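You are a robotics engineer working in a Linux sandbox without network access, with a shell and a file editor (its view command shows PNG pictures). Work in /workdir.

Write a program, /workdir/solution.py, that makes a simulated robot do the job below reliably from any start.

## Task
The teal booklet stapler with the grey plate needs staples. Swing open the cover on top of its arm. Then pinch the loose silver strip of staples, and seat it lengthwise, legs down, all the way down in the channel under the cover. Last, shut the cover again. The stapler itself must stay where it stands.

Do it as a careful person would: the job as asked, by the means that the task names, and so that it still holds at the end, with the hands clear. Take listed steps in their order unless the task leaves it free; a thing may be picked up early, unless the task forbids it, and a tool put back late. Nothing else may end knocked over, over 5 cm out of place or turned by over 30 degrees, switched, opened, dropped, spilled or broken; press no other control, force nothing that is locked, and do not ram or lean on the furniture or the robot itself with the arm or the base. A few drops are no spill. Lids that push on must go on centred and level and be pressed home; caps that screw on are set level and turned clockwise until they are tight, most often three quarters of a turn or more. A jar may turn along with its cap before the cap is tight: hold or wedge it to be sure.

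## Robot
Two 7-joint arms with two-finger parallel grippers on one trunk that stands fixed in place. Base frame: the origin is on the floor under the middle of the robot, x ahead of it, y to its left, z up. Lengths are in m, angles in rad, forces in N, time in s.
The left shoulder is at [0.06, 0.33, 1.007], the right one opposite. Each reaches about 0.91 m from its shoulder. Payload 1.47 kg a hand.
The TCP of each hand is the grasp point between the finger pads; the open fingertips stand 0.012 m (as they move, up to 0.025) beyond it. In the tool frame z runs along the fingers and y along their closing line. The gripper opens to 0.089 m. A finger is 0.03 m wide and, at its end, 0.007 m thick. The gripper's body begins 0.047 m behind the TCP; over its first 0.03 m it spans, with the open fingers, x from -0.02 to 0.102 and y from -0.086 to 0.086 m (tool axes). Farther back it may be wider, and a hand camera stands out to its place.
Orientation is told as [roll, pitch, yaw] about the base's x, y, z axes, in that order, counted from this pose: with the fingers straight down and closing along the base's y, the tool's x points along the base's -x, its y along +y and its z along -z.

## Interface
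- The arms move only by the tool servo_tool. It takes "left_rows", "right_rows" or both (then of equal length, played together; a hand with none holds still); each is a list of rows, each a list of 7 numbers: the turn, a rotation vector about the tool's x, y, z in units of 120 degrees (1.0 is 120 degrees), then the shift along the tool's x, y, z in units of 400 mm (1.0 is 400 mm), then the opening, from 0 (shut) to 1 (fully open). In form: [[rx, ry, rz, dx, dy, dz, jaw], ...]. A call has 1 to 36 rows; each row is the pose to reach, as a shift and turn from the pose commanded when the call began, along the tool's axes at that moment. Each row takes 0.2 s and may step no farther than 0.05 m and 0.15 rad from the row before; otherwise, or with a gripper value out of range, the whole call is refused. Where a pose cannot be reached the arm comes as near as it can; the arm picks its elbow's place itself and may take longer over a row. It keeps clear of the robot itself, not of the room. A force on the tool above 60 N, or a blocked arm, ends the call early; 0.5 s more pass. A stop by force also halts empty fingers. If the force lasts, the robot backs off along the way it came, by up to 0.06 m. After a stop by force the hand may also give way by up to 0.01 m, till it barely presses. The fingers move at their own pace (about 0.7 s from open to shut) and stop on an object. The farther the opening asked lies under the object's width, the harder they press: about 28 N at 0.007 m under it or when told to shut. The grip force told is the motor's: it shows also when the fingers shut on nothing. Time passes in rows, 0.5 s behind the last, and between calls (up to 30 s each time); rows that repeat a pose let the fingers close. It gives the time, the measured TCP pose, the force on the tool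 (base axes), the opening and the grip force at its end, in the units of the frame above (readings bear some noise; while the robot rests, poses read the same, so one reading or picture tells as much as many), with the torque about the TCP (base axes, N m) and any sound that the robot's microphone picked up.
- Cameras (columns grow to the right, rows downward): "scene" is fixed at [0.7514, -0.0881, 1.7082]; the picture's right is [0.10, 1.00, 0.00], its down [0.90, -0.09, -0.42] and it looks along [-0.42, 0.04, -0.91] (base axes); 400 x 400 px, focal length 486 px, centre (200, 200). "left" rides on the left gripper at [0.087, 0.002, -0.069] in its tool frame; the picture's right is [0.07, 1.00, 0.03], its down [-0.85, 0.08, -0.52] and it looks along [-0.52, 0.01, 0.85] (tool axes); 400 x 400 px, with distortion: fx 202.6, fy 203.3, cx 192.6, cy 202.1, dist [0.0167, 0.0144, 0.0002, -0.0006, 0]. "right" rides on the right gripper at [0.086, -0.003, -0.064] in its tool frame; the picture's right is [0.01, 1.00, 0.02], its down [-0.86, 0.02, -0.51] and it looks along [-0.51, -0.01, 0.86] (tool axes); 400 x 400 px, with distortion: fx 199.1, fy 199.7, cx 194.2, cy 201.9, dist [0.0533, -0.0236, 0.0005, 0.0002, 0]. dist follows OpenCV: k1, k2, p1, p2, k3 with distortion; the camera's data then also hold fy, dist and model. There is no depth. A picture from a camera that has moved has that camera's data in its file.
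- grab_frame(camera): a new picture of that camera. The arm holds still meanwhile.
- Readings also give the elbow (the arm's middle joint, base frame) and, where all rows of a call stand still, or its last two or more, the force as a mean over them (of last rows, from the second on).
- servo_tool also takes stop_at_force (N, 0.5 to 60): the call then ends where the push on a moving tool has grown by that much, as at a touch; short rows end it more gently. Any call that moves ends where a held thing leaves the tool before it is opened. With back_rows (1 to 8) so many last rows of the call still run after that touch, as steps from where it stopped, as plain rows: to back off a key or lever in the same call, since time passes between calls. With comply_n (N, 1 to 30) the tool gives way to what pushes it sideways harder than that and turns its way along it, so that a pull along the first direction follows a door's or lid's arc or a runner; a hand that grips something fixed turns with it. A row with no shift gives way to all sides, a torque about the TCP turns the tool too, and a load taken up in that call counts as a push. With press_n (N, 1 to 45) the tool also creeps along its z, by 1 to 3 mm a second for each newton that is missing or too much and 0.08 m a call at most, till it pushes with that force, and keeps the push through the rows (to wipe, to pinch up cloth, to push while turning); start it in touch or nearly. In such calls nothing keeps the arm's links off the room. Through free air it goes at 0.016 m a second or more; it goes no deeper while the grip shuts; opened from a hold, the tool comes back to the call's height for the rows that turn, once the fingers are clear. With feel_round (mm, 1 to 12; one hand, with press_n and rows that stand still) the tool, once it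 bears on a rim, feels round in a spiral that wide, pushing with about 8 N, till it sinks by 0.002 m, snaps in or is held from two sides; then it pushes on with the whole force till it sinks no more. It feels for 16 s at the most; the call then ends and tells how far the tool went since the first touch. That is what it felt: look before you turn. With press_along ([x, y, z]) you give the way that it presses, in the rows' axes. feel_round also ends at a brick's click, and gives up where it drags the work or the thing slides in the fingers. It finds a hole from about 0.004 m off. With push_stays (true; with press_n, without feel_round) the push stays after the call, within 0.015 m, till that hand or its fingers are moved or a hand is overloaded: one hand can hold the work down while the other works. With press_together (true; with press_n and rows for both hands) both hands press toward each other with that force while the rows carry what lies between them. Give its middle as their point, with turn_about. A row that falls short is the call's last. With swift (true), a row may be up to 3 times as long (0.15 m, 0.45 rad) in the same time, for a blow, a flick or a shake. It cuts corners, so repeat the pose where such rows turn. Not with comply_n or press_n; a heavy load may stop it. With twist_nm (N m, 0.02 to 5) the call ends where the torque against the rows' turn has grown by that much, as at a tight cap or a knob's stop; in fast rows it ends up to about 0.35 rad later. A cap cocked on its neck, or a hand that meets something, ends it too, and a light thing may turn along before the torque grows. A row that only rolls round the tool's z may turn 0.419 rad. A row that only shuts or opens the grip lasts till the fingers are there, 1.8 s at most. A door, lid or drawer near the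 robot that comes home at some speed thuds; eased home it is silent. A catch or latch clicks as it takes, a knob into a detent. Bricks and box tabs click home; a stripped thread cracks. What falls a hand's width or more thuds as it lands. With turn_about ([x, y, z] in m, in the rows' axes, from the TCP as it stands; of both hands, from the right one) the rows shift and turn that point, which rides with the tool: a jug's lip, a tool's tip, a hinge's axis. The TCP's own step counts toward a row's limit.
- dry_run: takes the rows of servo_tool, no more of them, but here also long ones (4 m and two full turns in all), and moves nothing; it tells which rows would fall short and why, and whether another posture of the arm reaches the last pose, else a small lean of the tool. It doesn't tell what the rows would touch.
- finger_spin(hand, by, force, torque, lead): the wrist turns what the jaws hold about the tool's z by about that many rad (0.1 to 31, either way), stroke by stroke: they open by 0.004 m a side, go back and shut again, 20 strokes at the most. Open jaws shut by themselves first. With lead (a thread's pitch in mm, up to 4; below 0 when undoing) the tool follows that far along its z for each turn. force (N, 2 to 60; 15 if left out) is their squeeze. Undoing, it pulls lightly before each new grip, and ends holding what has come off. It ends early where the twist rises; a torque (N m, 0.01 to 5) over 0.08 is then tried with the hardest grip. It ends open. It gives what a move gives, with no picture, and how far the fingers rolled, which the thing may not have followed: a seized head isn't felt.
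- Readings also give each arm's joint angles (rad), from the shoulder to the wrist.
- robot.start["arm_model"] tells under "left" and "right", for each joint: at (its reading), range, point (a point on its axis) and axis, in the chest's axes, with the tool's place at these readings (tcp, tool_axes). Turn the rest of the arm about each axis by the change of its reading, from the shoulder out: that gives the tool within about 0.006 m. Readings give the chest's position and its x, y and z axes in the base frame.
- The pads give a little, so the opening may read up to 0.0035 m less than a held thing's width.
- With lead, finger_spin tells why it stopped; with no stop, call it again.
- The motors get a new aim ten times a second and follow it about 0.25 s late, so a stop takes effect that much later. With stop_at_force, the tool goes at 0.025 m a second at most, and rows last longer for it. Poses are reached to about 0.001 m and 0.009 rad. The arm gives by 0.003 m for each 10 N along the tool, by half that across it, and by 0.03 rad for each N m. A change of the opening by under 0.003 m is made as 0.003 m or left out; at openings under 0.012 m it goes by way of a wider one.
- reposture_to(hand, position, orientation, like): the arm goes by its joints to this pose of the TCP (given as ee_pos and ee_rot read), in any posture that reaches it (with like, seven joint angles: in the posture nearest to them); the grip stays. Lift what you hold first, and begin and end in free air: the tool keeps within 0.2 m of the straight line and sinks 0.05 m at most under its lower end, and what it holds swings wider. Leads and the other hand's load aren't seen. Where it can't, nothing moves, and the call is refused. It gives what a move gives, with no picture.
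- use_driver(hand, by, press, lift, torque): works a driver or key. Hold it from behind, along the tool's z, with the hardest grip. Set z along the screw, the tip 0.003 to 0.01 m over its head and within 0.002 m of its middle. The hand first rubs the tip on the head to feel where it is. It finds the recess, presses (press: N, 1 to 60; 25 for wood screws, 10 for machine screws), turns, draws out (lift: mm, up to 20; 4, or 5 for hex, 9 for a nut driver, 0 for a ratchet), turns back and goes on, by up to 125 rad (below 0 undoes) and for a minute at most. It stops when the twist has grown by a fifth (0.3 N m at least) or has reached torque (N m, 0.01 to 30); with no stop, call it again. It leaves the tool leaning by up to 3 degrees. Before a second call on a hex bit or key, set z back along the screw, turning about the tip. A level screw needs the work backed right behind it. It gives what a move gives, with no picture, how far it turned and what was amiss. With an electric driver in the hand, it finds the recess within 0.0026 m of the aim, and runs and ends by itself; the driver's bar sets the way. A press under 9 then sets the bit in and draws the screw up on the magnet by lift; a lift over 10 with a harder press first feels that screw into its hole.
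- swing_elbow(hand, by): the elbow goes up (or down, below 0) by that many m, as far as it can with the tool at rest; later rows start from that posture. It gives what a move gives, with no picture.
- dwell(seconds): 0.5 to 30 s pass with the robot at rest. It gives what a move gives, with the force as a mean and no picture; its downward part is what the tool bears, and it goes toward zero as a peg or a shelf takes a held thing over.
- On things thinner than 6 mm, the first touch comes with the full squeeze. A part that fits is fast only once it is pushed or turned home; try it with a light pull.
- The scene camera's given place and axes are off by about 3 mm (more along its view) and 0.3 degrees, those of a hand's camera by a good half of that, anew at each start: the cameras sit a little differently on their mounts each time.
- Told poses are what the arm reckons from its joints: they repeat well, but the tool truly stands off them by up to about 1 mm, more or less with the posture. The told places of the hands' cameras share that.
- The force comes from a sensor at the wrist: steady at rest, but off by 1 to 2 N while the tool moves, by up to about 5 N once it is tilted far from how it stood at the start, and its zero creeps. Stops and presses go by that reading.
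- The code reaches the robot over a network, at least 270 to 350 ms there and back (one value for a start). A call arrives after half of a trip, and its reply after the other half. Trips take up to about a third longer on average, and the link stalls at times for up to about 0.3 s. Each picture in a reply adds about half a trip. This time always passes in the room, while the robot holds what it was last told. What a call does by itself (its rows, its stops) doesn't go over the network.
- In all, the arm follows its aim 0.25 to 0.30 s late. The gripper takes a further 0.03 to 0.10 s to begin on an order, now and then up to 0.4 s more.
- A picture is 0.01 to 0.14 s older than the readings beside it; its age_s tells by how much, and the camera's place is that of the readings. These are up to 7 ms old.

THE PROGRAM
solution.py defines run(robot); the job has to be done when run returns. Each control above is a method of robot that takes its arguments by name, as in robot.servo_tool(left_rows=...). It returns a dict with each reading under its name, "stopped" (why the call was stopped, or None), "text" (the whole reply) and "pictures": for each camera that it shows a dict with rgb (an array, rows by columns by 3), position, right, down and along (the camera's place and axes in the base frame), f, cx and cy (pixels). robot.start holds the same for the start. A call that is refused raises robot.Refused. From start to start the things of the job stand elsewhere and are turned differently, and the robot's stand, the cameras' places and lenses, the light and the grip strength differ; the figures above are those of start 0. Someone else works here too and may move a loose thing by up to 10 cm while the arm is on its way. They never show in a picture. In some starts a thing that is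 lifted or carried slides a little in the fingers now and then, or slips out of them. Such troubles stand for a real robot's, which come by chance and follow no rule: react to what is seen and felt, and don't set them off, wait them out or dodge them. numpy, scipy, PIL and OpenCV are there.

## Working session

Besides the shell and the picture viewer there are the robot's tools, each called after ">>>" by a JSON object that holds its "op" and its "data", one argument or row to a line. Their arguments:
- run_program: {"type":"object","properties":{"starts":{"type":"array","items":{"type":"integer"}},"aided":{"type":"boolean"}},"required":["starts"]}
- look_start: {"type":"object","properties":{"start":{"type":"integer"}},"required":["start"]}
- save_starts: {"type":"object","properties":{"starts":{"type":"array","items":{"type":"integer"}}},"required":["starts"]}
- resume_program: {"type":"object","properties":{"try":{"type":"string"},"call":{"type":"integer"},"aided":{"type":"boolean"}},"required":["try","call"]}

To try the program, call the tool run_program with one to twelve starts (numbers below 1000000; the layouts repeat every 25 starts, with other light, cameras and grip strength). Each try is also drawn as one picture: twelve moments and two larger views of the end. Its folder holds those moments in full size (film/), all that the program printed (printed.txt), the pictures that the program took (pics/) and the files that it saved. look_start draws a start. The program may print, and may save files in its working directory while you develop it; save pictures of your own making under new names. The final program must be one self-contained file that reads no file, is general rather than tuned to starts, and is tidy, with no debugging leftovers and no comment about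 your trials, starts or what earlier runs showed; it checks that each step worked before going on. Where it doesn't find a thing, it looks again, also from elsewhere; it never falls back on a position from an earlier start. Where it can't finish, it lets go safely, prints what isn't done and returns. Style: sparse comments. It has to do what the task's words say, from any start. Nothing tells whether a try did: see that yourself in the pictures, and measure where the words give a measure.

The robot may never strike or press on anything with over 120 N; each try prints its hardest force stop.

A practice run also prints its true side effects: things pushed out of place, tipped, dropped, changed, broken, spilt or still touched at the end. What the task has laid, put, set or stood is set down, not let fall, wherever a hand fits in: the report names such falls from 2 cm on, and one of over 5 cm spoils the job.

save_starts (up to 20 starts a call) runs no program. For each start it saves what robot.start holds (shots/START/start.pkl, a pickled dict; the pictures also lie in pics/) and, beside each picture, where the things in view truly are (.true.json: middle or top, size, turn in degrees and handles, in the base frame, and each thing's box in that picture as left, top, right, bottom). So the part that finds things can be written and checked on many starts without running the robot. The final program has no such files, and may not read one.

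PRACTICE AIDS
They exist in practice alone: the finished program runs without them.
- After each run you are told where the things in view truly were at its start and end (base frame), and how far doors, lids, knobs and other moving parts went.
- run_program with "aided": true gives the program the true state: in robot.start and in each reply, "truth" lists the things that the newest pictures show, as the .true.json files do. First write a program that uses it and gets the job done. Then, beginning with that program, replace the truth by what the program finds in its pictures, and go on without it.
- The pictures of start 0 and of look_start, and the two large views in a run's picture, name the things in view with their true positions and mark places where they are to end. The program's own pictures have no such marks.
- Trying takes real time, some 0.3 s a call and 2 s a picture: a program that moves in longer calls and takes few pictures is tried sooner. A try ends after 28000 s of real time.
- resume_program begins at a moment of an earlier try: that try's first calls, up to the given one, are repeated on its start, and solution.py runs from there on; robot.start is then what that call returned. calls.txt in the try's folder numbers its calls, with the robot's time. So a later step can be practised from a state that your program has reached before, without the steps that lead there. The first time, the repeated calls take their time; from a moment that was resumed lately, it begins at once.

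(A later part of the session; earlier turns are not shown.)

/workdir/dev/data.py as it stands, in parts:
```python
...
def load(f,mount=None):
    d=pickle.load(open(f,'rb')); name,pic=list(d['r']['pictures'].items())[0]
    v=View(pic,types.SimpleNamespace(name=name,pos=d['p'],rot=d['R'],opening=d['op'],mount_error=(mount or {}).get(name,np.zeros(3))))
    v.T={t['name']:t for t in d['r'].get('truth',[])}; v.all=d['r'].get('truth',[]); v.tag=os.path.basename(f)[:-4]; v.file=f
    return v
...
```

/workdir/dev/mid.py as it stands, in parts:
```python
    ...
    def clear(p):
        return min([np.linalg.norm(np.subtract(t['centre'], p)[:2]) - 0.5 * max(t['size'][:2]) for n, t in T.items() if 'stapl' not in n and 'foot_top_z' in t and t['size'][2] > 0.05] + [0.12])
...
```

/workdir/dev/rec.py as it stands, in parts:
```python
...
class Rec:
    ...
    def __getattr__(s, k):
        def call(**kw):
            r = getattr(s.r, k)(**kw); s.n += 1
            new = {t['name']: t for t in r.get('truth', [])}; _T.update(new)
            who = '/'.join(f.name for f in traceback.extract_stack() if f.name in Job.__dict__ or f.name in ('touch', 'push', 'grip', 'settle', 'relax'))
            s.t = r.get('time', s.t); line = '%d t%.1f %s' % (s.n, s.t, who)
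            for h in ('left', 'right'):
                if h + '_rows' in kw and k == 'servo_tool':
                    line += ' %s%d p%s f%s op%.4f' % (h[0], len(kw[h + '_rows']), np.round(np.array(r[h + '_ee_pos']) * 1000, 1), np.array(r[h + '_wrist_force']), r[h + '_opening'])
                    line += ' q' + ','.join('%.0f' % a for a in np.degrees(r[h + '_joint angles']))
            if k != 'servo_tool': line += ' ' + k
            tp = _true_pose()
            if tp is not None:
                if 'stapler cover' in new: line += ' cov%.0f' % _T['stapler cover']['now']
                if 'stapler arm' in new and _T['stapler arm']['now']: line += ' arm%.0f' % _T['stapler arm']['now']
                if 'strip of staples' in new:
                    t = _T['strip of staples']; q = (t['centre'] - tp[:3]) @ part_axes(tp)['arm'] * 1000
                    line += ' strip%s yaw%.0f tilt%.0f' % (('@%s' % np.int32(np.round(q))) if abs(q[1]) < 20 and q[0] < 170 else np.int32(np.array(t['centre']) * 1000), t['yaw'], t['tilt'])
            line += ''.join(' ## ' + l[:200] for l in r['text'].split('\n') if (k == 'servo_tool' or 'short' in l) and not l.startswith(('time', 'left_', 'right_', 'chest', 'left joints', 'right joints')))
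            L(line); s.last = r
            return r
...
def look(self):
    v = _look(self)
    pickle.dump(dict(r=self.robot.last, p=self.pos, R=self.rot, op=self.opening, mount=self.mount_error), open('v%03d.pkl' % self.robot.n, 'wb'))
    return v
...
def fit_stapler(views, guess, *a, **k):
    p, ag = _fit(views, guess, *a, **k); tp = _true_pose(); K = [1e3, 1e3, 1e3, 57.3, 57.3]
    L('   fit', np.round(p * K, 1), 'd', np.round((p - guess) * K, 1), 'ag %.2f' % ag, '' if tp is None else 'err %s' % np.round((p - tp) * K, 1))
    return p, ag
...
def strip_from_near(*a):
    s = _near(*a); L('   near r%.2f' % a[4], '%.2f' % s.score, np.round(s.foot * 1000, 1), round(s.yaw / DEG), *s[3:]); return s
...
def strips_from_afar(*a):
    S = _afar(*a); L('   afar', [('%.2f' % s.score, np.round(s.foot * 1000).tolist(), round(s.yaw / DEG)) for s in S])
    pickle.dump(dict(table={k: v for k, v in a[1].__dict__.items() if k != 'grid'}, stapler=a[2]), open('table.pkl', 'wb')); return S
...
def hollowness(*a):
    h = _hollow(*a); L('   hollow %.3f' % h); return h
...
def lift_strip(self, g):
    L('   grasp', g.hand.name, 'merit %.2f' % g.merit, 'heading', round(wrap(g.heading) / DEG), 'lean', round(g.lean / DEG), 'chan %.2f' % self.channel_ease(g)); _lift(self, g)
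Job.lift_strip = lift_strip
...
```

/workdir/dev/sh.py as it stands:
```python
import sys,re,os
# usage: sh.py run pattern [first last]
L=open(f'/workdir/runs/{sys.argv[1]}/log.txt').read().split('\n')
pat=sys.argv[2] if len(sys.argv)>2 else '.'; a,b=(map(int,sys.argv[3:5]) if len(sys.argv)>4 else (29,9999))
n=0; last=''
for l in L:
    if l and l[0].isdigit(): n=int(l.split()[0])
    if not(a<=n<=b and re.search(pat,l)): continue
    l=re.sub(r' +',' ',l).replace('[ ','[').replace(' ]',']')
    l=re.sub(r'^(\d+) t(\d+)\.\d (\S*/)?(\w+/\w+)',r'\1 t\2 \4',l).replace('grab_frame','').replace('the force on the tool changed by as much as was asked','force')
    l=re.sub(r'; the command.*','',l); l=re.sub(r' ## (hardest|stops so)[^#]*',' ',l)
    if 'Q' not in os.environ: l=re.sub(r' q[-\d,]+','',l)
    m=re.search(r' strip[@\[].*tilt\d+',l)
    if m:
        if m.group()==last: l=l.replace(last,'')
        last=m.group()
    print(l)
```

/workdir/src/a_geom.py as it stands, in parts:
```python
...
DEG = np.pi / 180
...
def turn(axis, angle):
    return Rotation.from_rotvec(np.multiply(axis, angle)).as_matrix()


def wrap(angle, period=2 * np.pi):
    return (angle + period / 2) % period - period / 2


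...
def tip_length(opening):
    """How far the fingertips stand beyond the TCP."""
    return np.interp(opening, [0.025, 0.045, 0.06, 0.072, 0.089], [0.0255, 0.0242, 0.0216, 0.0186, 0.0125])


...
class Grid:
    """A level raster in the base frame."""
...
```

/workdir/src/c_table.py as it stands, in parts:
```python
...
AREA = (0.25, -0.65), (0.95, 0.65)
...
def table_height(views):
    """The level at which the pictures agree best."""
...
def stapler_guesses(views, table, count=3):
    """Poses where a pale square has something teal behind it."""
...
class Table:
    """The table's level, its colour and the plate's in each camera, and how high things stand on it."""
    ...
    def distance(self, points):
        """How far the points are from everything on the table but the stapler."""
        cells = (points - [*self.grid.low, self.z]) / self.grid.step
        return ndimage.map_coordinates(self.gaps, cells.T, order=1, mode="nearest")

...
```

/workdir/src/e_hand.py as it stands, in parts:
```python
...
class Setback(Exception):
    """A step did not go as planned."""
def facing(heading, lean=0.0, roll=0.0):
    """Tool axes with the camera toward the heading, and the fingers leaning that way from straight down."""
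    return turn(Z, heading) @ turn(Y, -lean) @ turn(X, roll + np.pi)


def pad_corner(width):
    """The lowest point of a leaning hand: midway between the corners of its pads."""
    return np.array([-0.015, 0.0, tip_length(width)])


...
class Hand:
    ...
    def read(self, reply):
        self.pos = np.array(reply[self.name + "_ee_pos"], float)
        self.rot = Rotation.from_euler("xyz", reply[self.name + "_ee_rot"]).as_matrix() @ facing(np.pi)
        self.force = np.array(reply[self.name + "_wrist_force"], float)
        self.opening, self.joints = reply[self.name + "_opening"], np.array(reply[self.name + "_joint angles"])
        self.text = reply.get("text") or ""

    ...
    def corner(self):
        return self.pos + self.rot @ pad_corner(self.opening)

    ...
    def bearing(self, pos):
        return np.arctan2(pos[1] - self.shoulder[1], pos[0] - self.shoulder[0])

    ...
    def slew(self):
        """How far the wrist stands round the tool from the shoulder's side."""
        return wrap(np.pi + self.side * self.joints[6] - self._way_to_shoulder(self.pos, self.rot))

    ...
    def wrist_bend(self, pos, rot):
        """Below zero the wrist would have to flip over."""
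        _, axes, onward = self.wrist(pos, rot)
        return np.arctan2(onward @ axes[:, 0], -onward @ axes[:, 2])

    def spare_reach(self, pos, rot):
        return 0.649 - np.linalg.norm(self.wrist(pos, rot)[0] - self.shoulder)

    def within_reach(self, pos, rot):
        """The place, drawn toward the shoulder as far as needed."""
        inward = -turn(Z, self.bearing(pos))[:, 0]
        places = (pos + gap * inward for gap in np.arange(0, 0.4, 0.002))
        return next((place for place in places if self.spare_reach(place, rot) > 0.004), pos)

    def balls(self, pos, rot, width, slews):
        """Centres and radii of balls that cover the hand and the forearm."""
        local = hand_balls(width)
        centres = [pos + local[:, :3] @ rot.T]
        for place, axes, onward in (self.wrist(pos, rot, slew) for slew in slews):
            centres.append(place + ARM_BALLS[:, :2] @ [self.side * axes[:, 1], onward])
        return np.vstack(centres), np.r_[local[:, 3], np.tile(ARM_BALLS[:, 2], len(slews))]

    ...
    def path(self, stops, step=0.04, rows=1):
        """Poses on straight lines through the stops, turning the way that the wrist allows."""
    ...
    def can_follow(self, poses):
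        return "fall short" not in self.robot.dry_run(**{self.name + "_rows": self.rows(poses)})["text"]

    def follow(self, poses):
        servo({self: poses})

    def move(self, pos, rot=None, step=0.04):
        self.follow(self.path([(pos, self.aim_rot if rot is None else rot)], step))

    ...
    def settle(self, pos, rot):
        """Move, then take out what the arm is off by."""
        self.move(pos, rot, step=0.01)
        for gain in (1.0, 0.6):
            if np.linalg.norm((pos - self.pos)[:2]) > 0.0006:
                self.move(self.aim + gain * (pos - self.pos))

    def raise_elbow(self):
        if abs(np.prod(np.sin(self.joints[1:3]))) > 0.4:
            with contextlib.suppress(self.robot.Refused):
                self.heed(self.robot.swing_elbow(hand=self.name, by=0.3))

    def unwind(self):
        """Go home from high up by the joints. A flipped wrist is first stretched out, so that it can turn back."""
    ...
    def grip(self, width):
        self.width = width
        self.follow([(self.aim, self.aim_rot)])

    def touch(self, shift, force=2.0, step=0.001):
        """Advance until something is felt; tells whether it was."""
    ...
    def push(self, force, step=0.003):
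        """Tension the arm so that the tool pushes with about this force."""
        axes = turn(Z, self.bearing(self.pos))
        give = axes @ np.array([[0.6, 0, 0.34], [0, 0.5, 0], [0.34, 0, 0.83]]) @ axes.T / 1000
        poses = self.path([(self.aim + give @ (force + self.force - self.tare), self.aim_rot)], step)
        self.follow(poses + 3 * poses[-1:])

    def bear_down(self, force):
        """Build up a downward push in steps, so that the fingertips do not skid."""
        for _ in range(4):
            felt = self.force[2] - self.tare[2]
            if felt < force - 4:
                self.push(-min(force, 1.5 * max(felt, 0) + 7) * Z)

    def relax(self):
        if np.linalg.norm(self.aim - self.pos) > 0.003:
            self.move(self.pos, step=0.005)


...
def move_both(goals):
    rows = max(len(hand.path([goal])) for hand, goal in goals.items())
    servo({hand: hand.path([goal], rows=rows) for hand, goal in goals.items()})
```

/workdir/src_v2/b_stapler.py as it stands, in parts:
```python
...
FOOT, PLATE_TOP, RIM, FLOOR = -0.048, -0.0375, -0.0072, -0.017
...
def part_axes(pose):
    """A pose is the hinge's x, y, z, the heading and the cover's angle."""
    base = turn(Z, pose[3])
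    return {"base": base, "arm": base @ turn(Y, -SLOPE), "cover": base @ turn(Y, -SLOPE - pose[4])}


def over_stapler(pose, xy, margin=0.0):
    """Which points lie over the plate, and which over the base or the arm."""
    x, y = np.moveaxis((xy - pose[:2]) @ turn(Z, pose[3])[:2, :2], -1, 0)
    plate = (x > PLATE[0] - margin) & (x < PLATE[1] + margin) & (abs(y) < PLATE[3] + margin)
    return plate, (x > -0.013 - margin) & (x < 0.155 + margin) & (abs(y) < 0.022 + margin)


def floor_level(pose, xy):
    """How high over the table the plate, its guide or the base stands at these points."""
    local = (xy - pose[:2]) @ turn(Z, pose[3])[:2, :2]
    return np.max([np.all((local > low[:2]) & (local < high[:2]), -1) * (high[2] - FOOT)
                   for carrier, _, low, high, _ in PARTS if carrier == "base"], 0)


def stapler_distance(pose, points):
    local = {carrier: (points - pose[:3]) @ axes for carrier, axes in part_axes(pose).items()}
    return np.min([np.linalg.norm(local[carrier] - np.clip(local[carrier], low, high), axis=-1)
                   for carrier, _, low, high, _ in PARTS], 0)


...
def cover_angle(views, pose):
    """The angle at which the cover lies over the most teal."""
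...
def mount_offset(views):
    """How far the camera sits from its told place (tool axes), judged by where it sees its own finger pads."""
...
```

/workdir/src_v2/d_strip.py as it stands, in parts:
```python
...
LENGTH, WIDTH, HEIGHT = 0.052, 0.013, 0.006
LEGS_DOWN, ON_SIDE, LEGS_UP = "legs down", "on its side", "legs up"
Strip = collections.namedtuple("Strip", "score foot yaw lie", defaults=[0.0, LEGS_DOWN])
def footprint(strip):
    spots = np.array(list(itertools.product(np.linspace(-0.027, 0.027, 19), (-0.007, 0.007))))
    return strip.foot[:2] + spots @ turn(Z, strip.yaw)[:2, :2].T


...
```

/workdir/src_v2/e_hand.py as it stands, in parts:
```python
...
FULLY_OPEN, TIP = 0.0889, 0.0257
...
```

```bash
cd /workdir; cat > src/f_job.py <<'E'


# ---------------------------------------------------------------- the job

Stance = collections.namedtuple("Stance", "merit hand heading lean pos rot")
LEVER, WIDE_OPEN, SEAT = 0.14, 96 * DEG, 0.098
ALL_ROUND, SLEWS = np.arange(0, 360, 30) * DEG, np.array([-70, -35, 0, 35, 70]) * DEG
LEANS, HOLD_LEANS = np.array([35, 45, 55]) * DEG, np.array([15, 24, 33]) * DEG
ROLL = {LEGS_DOWN: 0.0, ON_SIDE: 52 * DEG, LEGS_UP: 77 * DEG}
ASTRIDE = LENGTH + 0.012


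def bite(lean):
    """Where the pads' corners take the strip so that they fit the channel: behind its middle, over its foot."""
    return 0.009 * np.cos(2 * lean), 0.0105 - 0.009 * np.sin(2 * lean)


def best_first(stances):
    return sorted(stances, key=lambda stance: -stance.merit)


class Job:
    def __init__(self, robot):
        self.hands = left, right = Hand(robot, "left"), Hand(robot, "right")
        left.mate, right.mate = right, left
        self.stapler = self.table = self.rolled_from = None
        self.leads, self.dead_ends = [], []
        self.survey_shifts = itertools.cycle((0.0, -0.06, 0.05))
        self.catch_is_stiff = False

    # Looking round

    def survey(self):
        for hand in self.hands:
            if self.table:
                self.park(hand)
            hand.width = FULLY_OPEN
        move_both({hand: (np.array([0.40, 0.21 * hand.side, 1.17]), hand.aim_rot) for hand in self.hands})
        views, rot = [], facing(0, 30 * DEG)
        for row, x in enumerate(np.array([0.42, 0.52, 0.62]) + next(self.survey_shifts)):
            for y in np.array([0.14, 0.0, -0.14]) * (-1) ** row:
                move_both({hand: (hand.within_reach(np.array([x, y + 0.21 * hand.side, 1.18]), rot), rot)
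                           for hand in self.hands})
                views += [hand.look() for hand in self.hands]
        return views

    def find_things(self):
        views = self.survey()
        for hand in self.hands:
            own = [view for view in views if view.hand == hand.name]
            offset = mount_offset(own)
            hand.mount_error = hand.mount_error + offset
            for view in own:
                view.origin = view.origin + view.tool @ offset
        for guess in stapler_guesses(views, table_height(views)):
            guess[4] = cover_angle(views, guess)
            pose, agreement = fit_stapler(views, guess, [0.02, 0.02, 0.02, 0.2, 0.2])
            if agreement > 0.5:
                self.stapler, self.table = pose, Table(views, pose)
                self.leads = self.leads[:1] + strips_from_afar(views, self.table, pose)
                return
        raise Setback("the stapler was not found")

    def refit(self, views):
        slack = 0.004, 0.004, 0.001, 0.03, 0.05
        pose, agreement = fit_stapler(views, self.stapler, slack, reaches=(10, 7, 5, 3, 2.5))
        if agreement < 0.4:
            raise Setback("the stapler is not as it was last seen")
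        self.stapler = pose

    def see_cover(self, views):
        self.stapler[4] = cover_angle(views, self.stapler)
        self.refit(views)

    def on_stapler(self, part, point):
        return self.stapler[:3] + part_axes(self.stapler)[part] @ point

    # Getting about

    def room(self, hand, pos, rot, width, slews=(0.0,)):
        """The gap between the arm and what stands on the table. That from the fingers to the stapler counts triple."""
        centres, radii = hand.balls(pos, rot, width, slews)
        return min(np.min(self.table.distance(centres) - radii),
                   np.min((stapler_distance(self.stapler, centres) - radii) * np.where(radii < 0.03, 3, 1)))

    def ease(self, hand, pos, rot, width):
        """About 1 for a pose with room and reach to spare, 0 for one without."""
        room, spare = self.room(hand, pos, rot, width), hand.spare_reach(pos, rot)
        if min(room, spare) < 0.005:
            return 0.0
        leeway = np.interp(self.room(hand, pos, rot, width, SLEWS), [-0.02, 0.03], [0, 0.4])
        flip = np.interp(hand.wrist_bend(pos, rot), [-30 * DEG, 10 * DEG], [0.5, 1])
        failures = sum(who is hand and np.linalg.norm((where - pos)[:2]) < 0.02 and np.allclose(how, rot, atol=0.1)
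                       for who, where, how in self.dead_ends)
        return max((10 * min(room, 0.04) + leeway + 6 * min(spare, 0.035)) * flip - 0.5 * failures, 0.0)

    def stances(self, point, headings, leans, width, hands=None):
        """Ways to bring the corners of the pads to a point."""
        found = []
        for hand, heading, lean in itertools.product(hands or self.hands, headings, leans):
            rot = facing(heading, lean)
            pos = point - rot @ pad_corner(width)
            twist = abs(wrap(heading - hand.bearing(pos)))
            ease = twist < 112 * DEG and self.ease(hand, pos, rot, width)
            if ease:
                merit = ease - 0.05 * twist + 0.02 * np.trace(rot.T @ hand.aim_rot)
                found.append(Stance(merit, hand, heading, lean, pos, rot))
        return best_first(found)

    def travel(self, hand, pos, rot):
        """Go up, across at the lowest level that is clear, and down; in short stretches where the wrist has no leeway."""
        def room(poses, slews):
            return min(self.room(hand, *pose, hand.width, slews) for pose in poses)

        ends = [(hand.aim, hand.aim_rot), (pos, rot)]
        lowest, safe = max(hand.aim[2], pos[2]), self.table.z + 0.32
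        for level in [*np.arange(lowest, safe, 0.02), max(lowest, safe)]:
            stops = [(hand.within_reach(np.array([*p[:2], level]), r), r) for p, r in ends]
            poses = [(hand.within_reach(p, r), r) for p, r in hand.path(stops + ends[1:], step=0.03)]
            if all(room(poses, slews) >= min(0.04, room(ends, slews) - 0.004) for slews in ([0.0], SLEWS)):
                break
        self.dead_ends.append((hand, pos, rot))
        while poses:
            hand.raise_elbow()
            count, slews = 10 if room(poses[:10], SLEWS) > 0.005 else 2, [hand.slew()]
            stretch, poses = poses[:count], poses[count:]
            if room(stretch, slews) < min(room([(hand.pos, hand.rot)], slews) - 0.004, 0):
                raise Setback("the arm has no room")
            if not hand.can_follow(stretch):
                raise Setback("the arm does not reach")
            hand.follow(stretch)
        self.dead_ends.pop()

    def park(self, hand):
        try:
            if np.linalg.norm(hand.aim - hand.home[0]) > 0.02:
                self.travel(hand, *hand.home)
            if abs(hand.joints - HOME_JOINTS).max() < 80 * DEG:
                return
        except Setback:
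            with contextlib.suppress(Setback):
                hand.shift((self.table.z + 0.4 - hand.aim[2]) * Z, step=0.02)
        hand.unwind()

    def hover(self, stance, height, width):
        hand = stance.hand
        self.park(hand.mate)
        hand.width = width
        self.travel(hand, stance.pos + height * Z, stance.rot)
        return hand

    def withdraw(self):
        """Put down or let go of what is held, and take both hands away."""
        for hand in sorted(self.hands, key=lambda hand: -hand.pos[2]) if self.table else []:
            try:
                hand.relax()
                if self.holds(hand):
                    hand.touch((self.table.z - hand.pos[2]) * Z, step=0.003)
                if hand.opening > hand.width + 0.002:
                    hand.grip(min(hand.opening + 0.012, FULLY_OPEN))
                if self.room(hand, hand.pos, hand.rot, hand.width, []) < 0.03:
                    with contextlib.suppress(Setback):
                        hand.shift(-0.03 * hand.rot[:, 2], step=0.01)
                self.park(hand)
            except (Setback, hand.robot.Refused) as reason:
                print(f"The {hand.name} hand stopped on its way back: {reason}.")

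    # Opening the cover

    def cover_axes(self, angle):
        return part_axes([*self.stapler[:4], angle])["cover"]

    def hold_pose(self, hand, lean, height):
        """The shut fingertips over the plate, the hand leaning out of the other one's way."""
        heading, aside = self.stapler[3], np.interp(lean, HOLD_LEANS, [0.068, 0.053, 0.027]) * hand.side
        rot = turn(turn(Z, heading) @ X, -lean * hand.side) @ facing(heading + 15 * DEG * hand.side)
        return self.on_stapler("base", (0.178, aside, PLATE_TOP + height)) - TIP * rot[:, 2], rot

    def hold_ease(self, hand):
        """How easily a hand can hold the plate down, and at what lean."""
        return max((self.ease(hand, *self.hold_pose(hand, lean, 0.018), 0.0) * (0.7 + 0.5 * lean), lean)
                   for lean in HOLD_LEANS)

    def pinch_pose(self, angle, back=0.0):
        rot = facing(self.stapler[3], 35 * DEG + 0.75 * max(angle - 55 * DEG, 0))
        return self.stapler[:3] + LEVER * self.cover_axes(angle)[:, 0] - (0.017 + back) * rot[:, 2], rot

    def pinched_angle(self, hand):
        x, _, z = (hand.pos + 0.017 * hand.rot[:, 2] - self.stapler[:3]) @ self.cover_axes(0)
        return np.arctan2(z, x)

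    def hook_pose(self, hand, back=0.0):
        """The shut fingers slanting in under the cover's lip from the side."""
        rot = self.cover_axes(0) @ facing(-90 * DEG * hand.side, 62 * DEG)
        return self.on_stapler("arm", (0.156, 0.0155 * hand.side, -0.009)) - rot @ (0.015, 0, 0.012 + back), rot

    def above_cover(self, hand):
        return self.on_stapler("base", (-0.08, 0.03 * hand.side, 0.27))

    def hold_plate(self, holder):
        ease, lean = self.hold_ease(holder)
        if not ease:
            raise Setback("there is no room to hold the plate")
        self.park(holder.mate)
        holder.width = 0.0
        self.travel(holder, *self.hold_pose(holder, lean, 0.106))
        self.refit([holder.look()])
        self.travel(holder, *self.hold_pose(holder, lean, 0.018))
        holder.tare = holder.force
        if not holder.touch(-0.025 * Z, force=3, step=0.002):
            raise Setback("the plate was not felt")

    def release_plate(self, holder):
        """Take both hands off, and see how the cover stands."""
        views = [holder.mate.look()]
        self.park(holder.mate)
        holder.relax()
        holder.shift(-0.03 * holder.rot[:, 2])
        self.travel(holder, self.on_stapler("base", (0.09, 0.115 * holder.side, 0.25)), holder.aim_rot)
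        self.see_cover(views + [holder.look()])

    def pull_catch(self, worker):
        """Pull up harder and harder, against the other hand, until the hand gets away."""
        up = self.cover_axes(self.stapler[4])[:, 2]
        start = worker.pos @ up
        for pull in np.arange(3, 46, 3):
            worker.mate.bear_down(np.clip(1.6 * pull, 32, 48))
            worker.push(pull * up)
            if worker.pos @ up > start + 0.007:
                return
        raise Setback("the cover does not give")

    def pry_catch(self, worker):
        """Free a stiff catch from below, where the fingers need no grip."""
        self.hold_plate(worker.mate)
        worker.width = 0.0
        self.travel(worker, *self.hook_pose(worker, back=0.035))
        self.refit([worker.look()])
        worker.settle(*self.hook_pose(worker))
        worker.tare = worker.force
        if worker.touch(0.012 * self.cover_axes(0)[:, 2]):
            self.pull_catch(worker)
        worker.relax()
        worker.shift(-0.035 * worker.rot[:, 2], step=0.015)
        self.release_plate(worker.mate)

    def swing_up(self, worker):
        self.hold_plate(worker.mate)
        worker.width = 0.046
        self.travel(worker, *self.pinch_pose(self.stapler[4], back=0.05))
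        worker.mate.bear_down(32)
        self.refit([worker.look()])
        worker.move(*self.pinch_pose(self.stapler[4]), step=0.012)
        worker.tare = worker.force
        worker.grip(0.023)
        if not 0.029 < worker.opening < 0.036:
            raise Setback("the fingers missed the cover")
        self.catch_is_stiff = True
        self.pull_catch(worker)
        worker.follow(worker.path(map(self.pinch_pose, np.linspace(self.pinched_angle(worker), WIDE_OPEN, 28)[1:])))
        if worker.opening < 0.029:
            raise Setback("the fingers slid off the cover")
        self.stapler[4], self.catch_is_stiff = self.pinched_angle(worker), False
        worker.relax()
        worker.grip(0.05)
        worker.shift(-0.05 * worker.rot[:, 2], step=0.02)
        self.release_plate(worker.mate)

    def open_cover(self):
        def pry_ease(worker):
            return self.ease(worker, *self.hook_pose(worker, back=0.035), 0.0) * self.hold_ease(worker.mate)[0]

        def swing_ease(worker):
            reaches = worker.spare_reach(*self.pinch_pose(0)) > 0.015
            return self.hold_ease(worker.mate)[0] * reaches * (1 - 0.15 * worker.side)

        if self.catch_is_stiff and self.stapler[4] < 2 * DEG and any(map(pry_ease, self.hands)):
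            self.pry_catch(max(self.hands, key=pry_ease))
        if self.stapler[4] < 88 * DEG:
            self.swing_up(max(self.hands, key=swing_ease))
        if self.stapler[4] < 88 * DEG:
            raise Setback("the cover did not stay open")

    # Getting hold of the strip

    def grasps(self, strip):
        """Ways to pinch the strip by its ends."""
        if np.ptp(floor_level(self.stapler, footprint(strip))) > 0:
            return []
        found, leans = [], LEANS[-1:] if strip.lie == LEGS_UP else LEANS
        for heading, lean in itertools.product(strip.yaw + np.array([90, -90]) * DEG, leans):
            behind, over = np.abs(bite(lean)) if ROLL[strip.lie] else bite(lean)
            for grasp in self.stances(strip.foot + turn(Z, heading) @ (-behind, 0, over), [heading], [lean], ASTRIDE):
                if ROLL[strip.lie]:
                    bonus = 2.0 * (self.rolled_from is not None and np.cos(heading - self.rolled_from) > 0)
                else:
                    ease = self.channel_ease(grasp.hand, lean)
                    bonus = 1.5 * (ease > 0) + ease - 0.3 * abs(lean - 43 * DEG)
                found.append(grasp._replace(merit=grasp.merit + bonus))
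        return best_first(found)

    def handiness(self, strip):
        return max((grasp.merit for grasp in self.grasps(strip)), default=-1.0)

    def look_for_strip(self, lead, height, radius):
        point = lead.foot + height * Z
        stances = [grasp._replace(pos=grasp.pos + height * Z) for grasp in self.grasps(lead) if height < 0.1]
        stances += self.stances(point, ALL_ROUND, [0, 0.3], FULLY_OPEN)
        for stance in stances:
            if self.room(stance.hand, stance.pos, stance.rot, FULLY_OPEN) > 0.005:
                view = self.hover(stance, 0.0, FULLY_OPEN).look()
                return strip_from_near(view, self.table, self.stapler, lead.foot, radius)
        return lead._replace(score=0.0)

    def sight_strip(self):
        """Look from near at each place where the strip may lie, and round it."""
        while self.leads:
            lead = self.leads[0]
            strip = self.look_for_strip(lead, 0.06, 0.03) if lead.score > 0 else lead
            if strip.score < 0.55:
                strip = self.look_for_strip(lead, 0.19, 0.13)
                if 0.3 < strip.score < 0.55:
                    strip = self.look_for_strip(strip, 0.06, 0.03)
            if strip.score >= 0.55:
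                self.leads = [strip]
                return strip
            self.leads.pop(0)
        raise Setback("the strip was not found")

    def drag(self, strip):
        """Slide the strip under a fingertip to where it can be pinched."""
        plans, levels = [], floor_level(self.stapler, footprint(strip))
        stances = self.stances(strip.foot + 0.012 * Z, ALL_ROUND, [15 * DEG, *LEANS], 0.0)[:8]
        for heading, length in itertools.product(ALL_ROUND + self.stapler[3], (0.04, 0.08)):
            shift = length * turn(Z, heading)[:, 0]
            way = floor_level(self.stapler, footprint(strip) + np.linspace(0, shift[:2], 20)[:, None])
            goal = strip._replace(foot=np.array([*(strip.foot + shift)[:2], self.table.z + way[-1].max()]))
            if np.all(way <= levels):
                bare = 1.0 if way[-1].max() else self.table.bare(goal.foot)
                away = min(stapler_distance(self.stapler, goal.foot + 0.04 * Z), 0.08)
                worth = 0.5 * self.handiness(goal) + 4 * bare + 5 * away - 2 * length
                for stance in stances:
                    ease = self.ease(stance.hand, stance.pos + shift, stance.rot, 0.0)
                    if ease:
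                        plans.append((worth + 0.5 * (stance.merit + ease), stance, goal))
        if not plans:
            raise Setback("the strip is out of reach")
        _, stance, goal = max(plans, key=lambda plan: plan[0])
        hand = self.hover(stance, 0.012, 0.0)
        hand.tare = hand.force
        hand.touch(-0.03 * Z)
        hand.push(-4 * Z)
        sink = hand.corner()[2] - goal.foot[2] - HEIGHT if np.ptp(levels) else strip.foot[2] - goal.foot[2]
        hand.move(hand.aim + [*(goal.foot - strip.foot)[:2], -sink], step=0.005)
        hand.shift(0.02 * Z, step=0.01)
        self.leads = [goal]

    def reach_strip(self):
        """Bring the open fingers just over the strip, wherever it lies by then."""
        strip = self.sight_strip()
        for _ in range(8):
            grasps = self.grasps(strip)
            if not grasps:
                self.drag(strip)
                strip = self.sight_strip()
                continue
            grasp = grasps[0]
            view = self.hover(grasp, 0.016, ASTRIDE + 0.008).look()
            seen = strip_from_near(view, self.table, self.stapler, strip.foot, 0.02)
            if seen.lie == LEGS_DOWN and hollowness(view, seen) > 0.045:
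                seen = seen._replace(lie=LEGS_UP)
            if seen.score < 0.45:
                strip = self.sight_strip()
            elif seen.lie != strip.lie or np.linalg.norm(seen.foot - strip.foot) > 0.006:
                strip = seen
                self.leads = [seen]
            else:
                spin = turn(Z, wrap(seen.yaw - strip.yaw, np.pi))
                return seen, grasp._replace(pos=seen.foot + spin @ (grasp.pos - strip.foot), rot=spin @ grasp.rot)
        raise Setback("the strip could not be got at")

    def lift_strip(self, grasp):
        hand = grasp.hand
        hand.width = ASTRIDE
        hand.settle(grasp.pos + 0.008 * Z, grasp.rot)
        if not hand.touch(-0.018 * Z) or hand.pos[2] > grasp.pos[2] + 0.001:
            self.dead_ends.append((hand, grasp.pos, grasp.rot))
            raise Setback("the fingers did not come down beside the strip")
        hand.move(hand.aim + (bite(grasp.lean)[1] + (tip_length(LENGTH) - tip_length(ASTRIDE)) * np.cos(grasp.lean)) * Z)
        hand.grip(LENGTH - 0.005)
        hand.shift(0.02 * Z, step=0.008)
        self.check_held(hand)

    def holds(self, hand):
        return hand.width < LENGTH - 0.004 and abs(hand.opening - LENGTH) < 0.0025

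    def check_held(self, hand):
        if not self.holds(hand):
            raise Setback("the strip is not in the fingers")

    def resting_place(self, strip, grasp):
        """Where to lay the strip so that it is easy to pinch; a quarter turn further over unless its legs point down."""
        feet = [self.on_stapler("base", (x, y, FOOT)) for x in (0.03, 0.09, 0.15) for y in (-0.2, -0.14, 0.14, 0.2, 0.26)]
        options, lean = [(-np.inf, grasp, strip)], grasp.lean - ROLL[strip.lie]
        for foot in feet + [strip.foot]:
            worth = 5 * self.table.bare(foot) - 5 * np.linalg.norm(foot - grasp.hand.pos)
            for stance in self.stances(foot, grasp.heading + ALL_ROUND, [lean], ASTRIDE, [grasp.hand]):
                there = strip._replace(foot=foot, yaw=stance.heading + np.pi / 2, lie=LEGS_DOWN)
                options.append((worth + stance.merit + self.handiness(there), stance, there))
        return max(options, key=lambda option: option[0])[1:]

    def set_down(self, stance, there):
        hand = self.hover(stance, 0.025, stance.hand.width)
        self.check_held(hand)
        hand.touch(-0.032 * Z)
        hand.grip(ASTRIDE + 0.008)
        self.leads = [there]
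        hand.shift(0.03 * Z)

    # Seating the strip

    def channel_pose(self, hand, lean, height, x=SEAT, aside=0.0, width=LENGTH):
        """The hand leaning in from its own side, with the corners of its pads this high over the channel's floor."""
        rot = part_axes(self.stapler)["arm"] @ facing(-90 * DEG * hand.side, lean)
        point = self.on_stapler("arm", (x, hand.side * bite(lean)[0] + aside, FLOOR + height))
        return point - rot @ pad_corner(width), rot

    def channel_ease(self, hand, lean):
        return self.ease(hand, *self.channel_pose(hand, lean, 0.024), ASTRIDE)

    def over_floor(self, hand):
        return (hand.corner() - self.stapler[:3]) @ part_axes(self.stapler)["arm"][:, 2] - FLOOR

    def lay_in(self, grasp):
        """Set the strip on the channel's floor. A drop would set it sliding down the slope."""
        hand = grasp.hand
        self.travel(hand, *self.channel_pose(hand, grasp.lean, 0.026))
        self.refit([hand.look()])
        forward, _, up = part_axes(self.stapler)["arm"].T
        for aside in (0.0, 0.0025, -0.0025, 0.005, -0.005):
            self.check_held(hand)
            hand.settle(*self.channel_pose(hand, grasp.lean, 0.018, aside=aside * hand.side))
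            if hand.touch(-0.022 * up) and self.over_floor(hand) < 0.0065:
                break
        else:
            raise Setback("the strip does not go down into the channel")
        self.check_held(hand)
        hand.grip(ASTRIDE)
        self.seated = True
        hand.move(hand.aim + 0.001 * up)
        hand.move(hand.aim - 0.003 * forward, step=0.001)
        hand.move(hand.aim + 0.03 * up, step=0.005)

    def lies_in_channel(self, hand):
        """Feel with the shut fingertips whether the strip lies flat in the channel."""
        hand.width = 0.0
        _, across, up = part_axes(self.stapler)["arm"].T
        for x in (0.105, 0.052):
            pos, rot = self.channel_pose(hand, LEANS[0], 0.026, x, width=0.0)
            tilted = turn(across, 10 * DEG) @ rot
            self.travel(hand, pos + (rot - tilted) @ pad_corner(0.0), tilted)
            hand.touch(-0.028 * up, force=3)
            level = self.over_floor(hand)
            hand.move(hand.aim + 0.025 * up, step=0.002)
            if abs(level - HEIGHT - 0.001) < 0.002:
                return True
        return False

    def carry(self, strip, grasp):
        """Take the strip into the channel or, where this grasp does not allow that, lay it better."""
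        if not ROLL[strip.lie] and self.channel_ease(grasp.hand, grasp.lean):
            self.lift_strip(grasp)
            self.lay_in(grasp)
        else:
            stance, there = self.resting_place(strip, grasp)
            self.lift_strip(grasp)
            self.set_down(stance, there)
            self.rolled_from = stance.heading if ROLL[strip.lie] else None

    def seat_strip(self):
        self.open_cover()
        for _ in range(20):
            if self.seated:
                return
            if not any(self.channel_ease(hand, lean) for hand in self.hands for lean in LEANS):
                self.dead_ends.clear()
                raise Setback("no hand has room at the channel")
            strip, grasp = self.reach_strip()
            hand = grasp.hand
            try:
                self.carry(strip, grasp)
            except Setback:
                if self.holds(hand):
                    self.set_down(*self.resting_place(strip, grasp))
                if hand.width > LENGTH:
                    raise
                print("The strip slipped from the fingers.")
                under = hand.corner() - 0.04 * hand.rot[:, 0]
                self.leads, self.rolled_from = [Strip(0.0, np.array([*under[:2], self.table.z]))], None
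                self.seated = over_stapler(self.stapler, hand.corner()[:2], 0.01)[1] and self.lies_in_channel(hand)
        raise Setback("the strip could not be carried legs down")

    # Shutting the cover

    def stroke_pose(self, angle, along=0.135):
        """The shut fingertips lying against the top of the cover."""
        rot, axes = facing(self.stapler[3], 35 * DEG), self.cover_axes(angle)
        tip = axes @ (along, 0, 0.0065 + 0.015 * abs(rot[:, 0] @ axes[:, 2]))
        return self.stapler[:3] + tip - TIP * rot[:, 2], rot

    def stroke_down(self, hand):
        start = self.stapler[4] + 6 * DEG
        pos, rot = self.stroke_pose(start + 6 * DEG)
        self.travel(hand, self.above_cover(hand), rot)
        hand.follow(hand.path([(pos + 0.05 * Z, rot), self.stroke_pose(start)]))
        hand.follow(hand.path(map(self.stroke_pose, np.arange(3.5 * DEG, start, 3 * DEG)[::-1])))
        hand.shift(0.03 * Z, step=0.015)
        self.stapler[4] = 2.5 * DEG

    def feel_cover(self, hand):
        """Come down on the cover's end; tells how much higher it stands than when shut."""
        hand.tare = hand.force
        if not hand.touch(-0.035 * Z, force=3, step=0.002):
            raise Setback("the cover was not felt")
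        return hand.pos[2] - self.stroke_pose(0.0, along=0.157)[0][2]

    def shut_cover(self):
        hand = max(self.hands, key=lambda hand: hand.spare_reach(*self.stroke_pose(0)))
        self.park(hand.mate)
        hand.width = 0.0
        if self.stapler[4] > 5 * DEG:
            self.stroke_down(hand)
        pos, rot = self.stroke_pose(6 * DEG, along=0.159)
        self.travel(hand, pos, rot)
        self.feel_cover(hand)
        for press in np.minimum(np.arange(8, 64, 4), 48):
            if "click" not in hand.text:
                hand.push(-press * Z)
        clicked = "click" in hand.text
        hand.move(pos, step=0.002)
        proud = self.feel_cover(hand)
        hand.move(pos + 0.04 * Z, step=0.01)
        if proud > (0.005 if clicked else 0.0025):
            raise Setback("the cover did not latch")


def run(robot):
    job = Job(robot)
    steps = [("open the cover", job.open_cover, 5), ("seat the strip", job.seat_strip, 6),
             ("shut the cover", job.shut_cover, 3)]
    for done, (name, step, attempts) in enumerate(steps):
        for attempt in range(attempts):
            try:
                if attempt or not done:
                    job.find_things()
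                step()
                break
            except (Setback, robot.Refused) as reason:
                print(f"Could not {name}: {reason}.")
                job.withdraw()
        else:
            print("Not done: " + ", ".join(step[0] for step in steps[done:]) + ".")
            return
    job.withdraw()
    print("The stapler is loaded and shut.")
E
sed -i 's/self.catch_is_stiff = False$/self.catch_is_stiff = self.seated = False/' src/f_job.py; grep -n "seated = False" src/f_job.py
python - <<'E'
s=open('/workdir/dev/rec.py').read()
s=s.replace("self.channel_ease(g))","self.channel_ease(g.hand, g.lean))")
s=s.replace("'settle', 'relax')","'settle', 'relax', 'unwind')")
s=s.replace("            if k != 'servo_tool': line += ' ' + k\n","            if k != 'servo_tool': line += ' ' + k\n            if 'hand' in kw: line += ' q' + ','.join('%.0f' % a for a in np.degrees(r[kw['hand'] + '_joint angles']))\n")
s+='''_feel = Job.feel_cover
def feel_cover(self, h):
    z = _feel(self, h); L('   proud %.1f' % (1000 * z)); return z
Job.feel_cover = feel_cover
_travel = Job.travel
def _tr(self, h, p, r):
    _travel(self, h, p, r)
    L('   arrived', h.name, 'slew %.0f' % (h.slew() / DEG), 'room %.0f' % (1000 * self.room(h, h.pos, h.rot, h.width, [h.slew()])), 'off', np.round(1000 * (h.pos - h.aim), 1))
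Job.travel = _tr
_print = print
def print(*a, **k):
    _print(*a, **k)
    if not k: _print('   PRINT', *a, file=_log)
'''
open('/workdir/dev/rec.py','w').write(s)
E
Q=1 python dev/sh.py 092_start4 'press_home' 90 110 | cut -c1-170
```

```text
29:        self.catch_is_stiff = self.seated = False
94 t186 press_home/travel dry_run cov3 strip[81304 13445 -99988] yaw178 tilt11
95 t188 press_home/travel r3 p[638.9 -121. 938.4] f[-2. 0. -0.6] op0.0000 q16,13,5,117,-42,21,58 cov3
96 t191 press_home/touch r13 p[639.1 -121.5 926.8] f[-2.2 -0.5 1.] op0.0000 q16,14,4,118,-44,20,60 cov2 ## stopped in row 9 (right hand): force
97 t192 press_home/push r5 p[638.3 -121.4 926.1] f[-0.4 -0.5 5.1] op0.0000 q17,14,4,118,-45,19,61 cov2
98 t194 press_home/push r5 p[638.4 -121.6 925.2] f[0.4 0.5 9.5] op0.0000 q17,14,3,118,-46,18,62 cov2
99 t196 press_home/push r5 p[638.7 -121.7 924.1] f[0.3 0.1 12.] op0.0000 q17,14,3,118,-47,18,63 cov2 arm0
100 t198 press_home/push r5 p[638.3 -122.2 919.4] f[1.5 1.6 12.4] op0.0000 q17,15,2,119,-48,17,64 cov0 arm1 ## heard: click
101 t201 shut_cover/press_home r11 p[639.5 -121.7 926.4] f[-2.2 -0.1 -0.3] op0.0000 q16,14,4,118,-44,20,60 cov-0
102 t203 shut_cover/press_home r4 p[638.4 -121.3 976.3] f[-2.1 -0.2 -0.4] op0.0000 q15,10,7,116,-36,25,51 cov-0
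```

```bash
cd /workdir/dev; cat > ease.py <<'E'
from data import *
for f in sorted(glob.glob('/workdir/src/[e-f]_*.py')): exec(compile(open(f).read(),f,'exec'))
import re
S=pickle.load(open(sorted(glob.glob('/workdir/shots/*/start.pkl'))[0],'rb'))
def job_for(d):
    T=pickle.load(open(d+'/table.pkl','rb')); job=Job(types.SimpleNamespace(start=S)); job.stapler=T['stapler'].copy()
    t=Table.__new__(Table); t.__dict__.update(T['table']); t.grid=Grid(*AREA,0.01)
    raised=(t.heights>0.025)&~np.any(over_stapler(job.stapler,t.grid.xy,0.035),0)
    t.gaps=ndimage.distance_transform_edt(~(raised[...,None]&(np.arange(-0.005,0.6,0.01)<t.heights[...,None])),sampling=0.01)
    job.table=t
    m=re.search(r"afar \[\('(\S+)', (\[[^\]]*\]), (\d+)",open(d+'/log.txt').read())
    job.leads=[Strip(float(m[1]),np.array(eval(m[2]))/1000,int(m[3])*DEG)]
    for h in job.hands: h.aim,h.aim_rot=h.home
    return job
if __name__=='__main__':
  last={}
  for f in sorted(glob.glob('/workdir/runs/*/table.pkl')): last[int(f.split('_start')[1].split('/')[0])%25]=os.path.dirname(f)
  for k,d in sorted(last.items()):
    job=job_for(d); out='%2d '%k
    out+='hold '+' '.join('%.2f/%d'%(job.hold_ease(h)[0],job.hold_ease(h)[1]/DEG+.1) for h in job.hands)
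    job.stapler[4]=0
    out+=' reach '+' '.join('%3d'%(1000*h.spare_reach(*job.pinch_pose(0))) for h in job.hands)
    out+=' pry '+' '.join('%.2f'%job.ease(h,*job.hook_pose(h,0.035),0.0) for h in job.hands)
    job.stapler[4]=97*DEG
    out+=' chan '+' | '.join(' '.join('%.2f'%job.channel_ease(h,l) for l in LEANS) for h in job.hands)
    t=time.time(); G=job.grasps(job.leads[0]); t=time.time()-t
    out+=' g '+' '.join('%s%d/%d:%.2f'%(g.hand.name[0],wrap(g.heading)/DEG,g.lean/DEG+.1,g.merit) for g in G[:2])
    print(out)
  print(t)
E
python ease.py
```

```text
 0 hold 0.92/33 0.60/15 reach 120 210 pry 0.39 0.00 chan 1.01 1.01 1.01 | 0.46 0.00 0.00 g l-54/35:3.43 l-54/45:3.31
 2 hold 0.93/33 0.00/33 reach 142 193 pry 0.97 0.00 chan 1.01 1.01 1.01 | 0.00 0.00 0.00 g l49/45:3.50 l49/35:3.47
 3 hold 1.00/33 1.00/33 reach 237 226 pry 1.01 0.31 chan 1.01 1.01 1.01 | 1.01 1.01 0.90 g l-106/45:3.44 l-106/35:3.41
 4 hold 1.00/33 1.00/33 reach  95 232 pry 0.00 1.01 chan 1.01 0.93 0.66 | 1.01 1.01 1.01 g 
 5 hold 0.00/33 0.90/33 reach  88 171 pry 0.71 0.83 chan 1.01 1.01 1.01 | 1.01 1.01 0.84 g l-101/45:3.45 l-101/35:3.42
 6 hold 0.00/33 1.00/33 reach  85 271 pry 1.01 1.01 chan 1.01 1.01 1.01 | 1.01 1.01 1.01 g r-38/45:3.48 r-38/35:3.45
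 7 hold 0.96/33 1.00/33 reach  95 233 pry 0.00 1.01 chan 1.01 1.01 0.78 | 1.01 1.01 1.01 g r33/35:3.52 r33/45:3.48
 8 hold 0.92/24 0.60/15 reach  98 231 pry 0.00 0.00 chan 1.01 0.97 0.48 | 0.00 0.00 0.00 g l-22/35:3.04 l-22/45:2.90
 9 hold 1.00/33 1.00/33 reach 202 144 pry 1.01 0.00 chan 1.01 0.88 0.71 | 1.01 0.92 0.65 g l65/35:3.28 l65/45:2.83
11 hold 1.00/33 0.93/33 reach 145 189 pry 1.01 1.01 chan 1.01 1.00 0.97 | 1.01 1.01 1.01 g l78/45:3.46 l78/35:3.43
12 hold 0.92/33 0.92/33 reach 218 203 pry 1.01 1.01 chan 1.01 1.01 1.01 | 1.01 0.92 0.87 g r-5/45:3.34 r-5/35:3.25
13 hold 0.92/33 0.92/33 reach 225 186 pry 0.79 1.01 chan 1.01 0.98 0.79 | 1.01 1.01 1.01 g l2/35:3.20 l2/45:2.87
15 hold 0.99/33 0.84/15 reach 193 234 pry 0.00 0.00 chan 1.01 1.01 0.49 | 0.67 0.42 0.00 g l-70/45:3.44 l-70/35:3.12
17 hold 0.54/15 0.55/33 reach 129 220 pry 0.00 0.00 chan 0.61 0.00 0.00 | 1.01 1.01 0.66 g r13/35:3.26 l13/35:2.53
18 hold 0.91/33 0.92/33 reach 129 210 pry 0.59 1.01 chan 1.01 1.01 0.63 | 1.01 1.01 1.01 g l-74/45:3.48 l-74/35:3.45
19 hold 0.00/33 0.36/15 reach  85 215 pry 0.89 0.00 chan 1.01 1.01 1.01 | 0.00 0.00 0.00 g r54/45:0.59 r54/55:0.44
20 hold 0.00/33 1.00/33 reach  92 242 pry 1.01 0.27 chan 1.01 1.01 1.01 | 1.01 1.01 0.89 g l-58/45:3.51 l-58/35:3.48
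21 hold 0.93/33 0.93/33 reach  51 300 pry 1.01 1.01 chan 1.01 1.01 1.01 | 1.01 1.01 0.88 g r85/35:3.28 r85/45:3.19
22 hold 1.00/33 0.00/33 reach 182 234 pry 1.01 0.00 chan 1.01 1.01 1.01 | 0.59 0.40 0.00 g l-49/35:3.45 l-49/45:3.37
0.0069735050201416016
```

```bash
cd /workdir/dev; cat > ease2.py <<'E'
from ease import *
last={}
for f in sorted(glob.glob('/workdir/runs/*/table.pkl')): last[int(f.split('_start')[1].split('/')[0])%25]=os.path.dirname(f)
def hook(job,h,L,psi,back):
    rot=job.cover_axes(0)@facing(-90*DEG*h.side,L*DEG)@turn(X,psi*DEG*h.side)
    return job.on_stapler('arm',(0.156,0.0155*h.side,-0.009))-rot@(0.015,0,0.012+back),rot
def big(job,h,p,r):
    c,ra=h.balls(p,r,0.0,[0.]); k=ra>0.015
    return min(np.min(job.table.distance(c)-ra),np.min((c[:,2]-job.table.z-ra)[k&(c[:,0]>0.35)]))
for k,d in sorted(last.items()):
    job=job_for(d); job.stapler[4]=0; out='%2d'%k
    for h in job.hands:
        out+=' | '+h.name[0]+' '+' '.join('%4d'%(1000*big(job,h,*hook(job,h,L,psi,0.035))) for L,psi in ((62,-15),(62,0),(55,0),(62,20),(55,20),(62,40),(55,40)))
        out+=' hold'+' '.join('%4d'%(1000*min(big(job,h.mate,*job.hold_pose(h.mate,l*DEG,0.018)),1 if h.mate.spare_reach(*job.hold_pose(h.mate,l*DEG,0.018))>0.005 else -.099)) for l in (0,15,33))
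    print(out)
print(hook(job,job.hands[0],62,40,0)[1][:,2],hook(job,job.hands[1],62,40,0)[1][:,2],[h.wrist_bend(*hook(job,h,62,p,0))/DEG for h in job.hands for p in (0,20,40)])
E
python ease2.py
```

```text
 0 | l   -3   18   39   50   68   15   15 hold  53   19  -33 | r  -40  -40  -36  -48  -36  -34  -27 hold  60   56   47
 2 | l   46   64   77   49   68   19   11 hold  16   -4    4 | r   27   -5    6  -16   -1   -3   -5 hold  60   56   47
 3 | l   70   64   77   50   68   28   45 hold  60   49   47 | r    4    9   27   17   37   28   45 hold  60   56   47
 4 | l   24    1   11  -33  -20  -18  -11 hold  60   56   47 | r   46   64   77   50   68   25   36 hold -99   51   47
 5 | l   23   59   77   50   68   18   25 hold  39   33   29 | r   63   25   37  -20   -5  -27  -10 hold -99  -99  -99
 6 | l   70   64   77   50   68   19   28 hold  60   56   47 | r   70   64   77   50   68   28   45 hold -99  -99  -99
 7 | l  -15  -13    2   10   30   13   11 hold  60   56   47 | r   70   64   77   50   68   28   42 hold -99   56   36
 8 | l  -38  -36  -32   14   32   20   30 hold  60   29  -11 | r  -33  -15  -27  -47  -47  -46  -38 hold  60   56   27
 9 | l   70   42   40   -1   -1  -50  -44 hold  60   47   47 | r   23   -7   -6  -35  -29    7   11 hold  60   56   47
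11 | l   70   64   77   41   64   28   31 hold  60   36   47 | r   35   62   71   50   68   27   42 hold  60   56   47
12 | l   65   64   77   50   68   26   40 hold  60   56   47 | r   70   64   77   50   68   28   45 hold  60   56   47
13 | l   66   29   41   -8   11  -18   -1 hold  54   46   47 | r   59   64   77   50   68   22   24 hold  60   56   47
15 | l   13  -14    3  -33  -15   -6    4 hold  47   40    8 | r   13  -32  -24  -45  -44    9   16 hold  60   55   39
17 | l  -32  -47  -47  -49  -34    6   19 hold  34    8   10 | r  -19  -45  -43  -26  -13   13   19 hold  60   28  -21
18 | l   43   12   21  -40  -27  -23  -17 hold  60   56   47 | r   70   64   77   50   68   23   26 hold -99   56   47
19 | l   69   64   77   50   68   19   29 hold  60    6  -34 | r  -47  -50  -50  -50  -36   11   20 hold -99  -99  -99
20 | l   70   64   77   50   68   19   28 hold  60   56   47 | r    5    5   33   25   46   28   45 hold -99  -99  -99
21 | l   70   64   77   35   63   23   33 hold  60   49   47 | r   70   41   50  -12    1  -31  -12 hold -99   56   47
22 | l   44   49   59   50   68   23   32 hold  30   -7  -47 | r  -50  -50  -50   -9   -2   28   42 hold  60   56   47
[ 0.5384 -0.8106 -0.2304] [ 0.8283  0.5108 -0.2304] [np.float64(60.85328955205017), np.float64(33.094246014684906), np.float64(18.256630441374654), np.float64(35.98638554365861), np.float64(5.251355321288324), np.float64(13.388466708431169)]
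```

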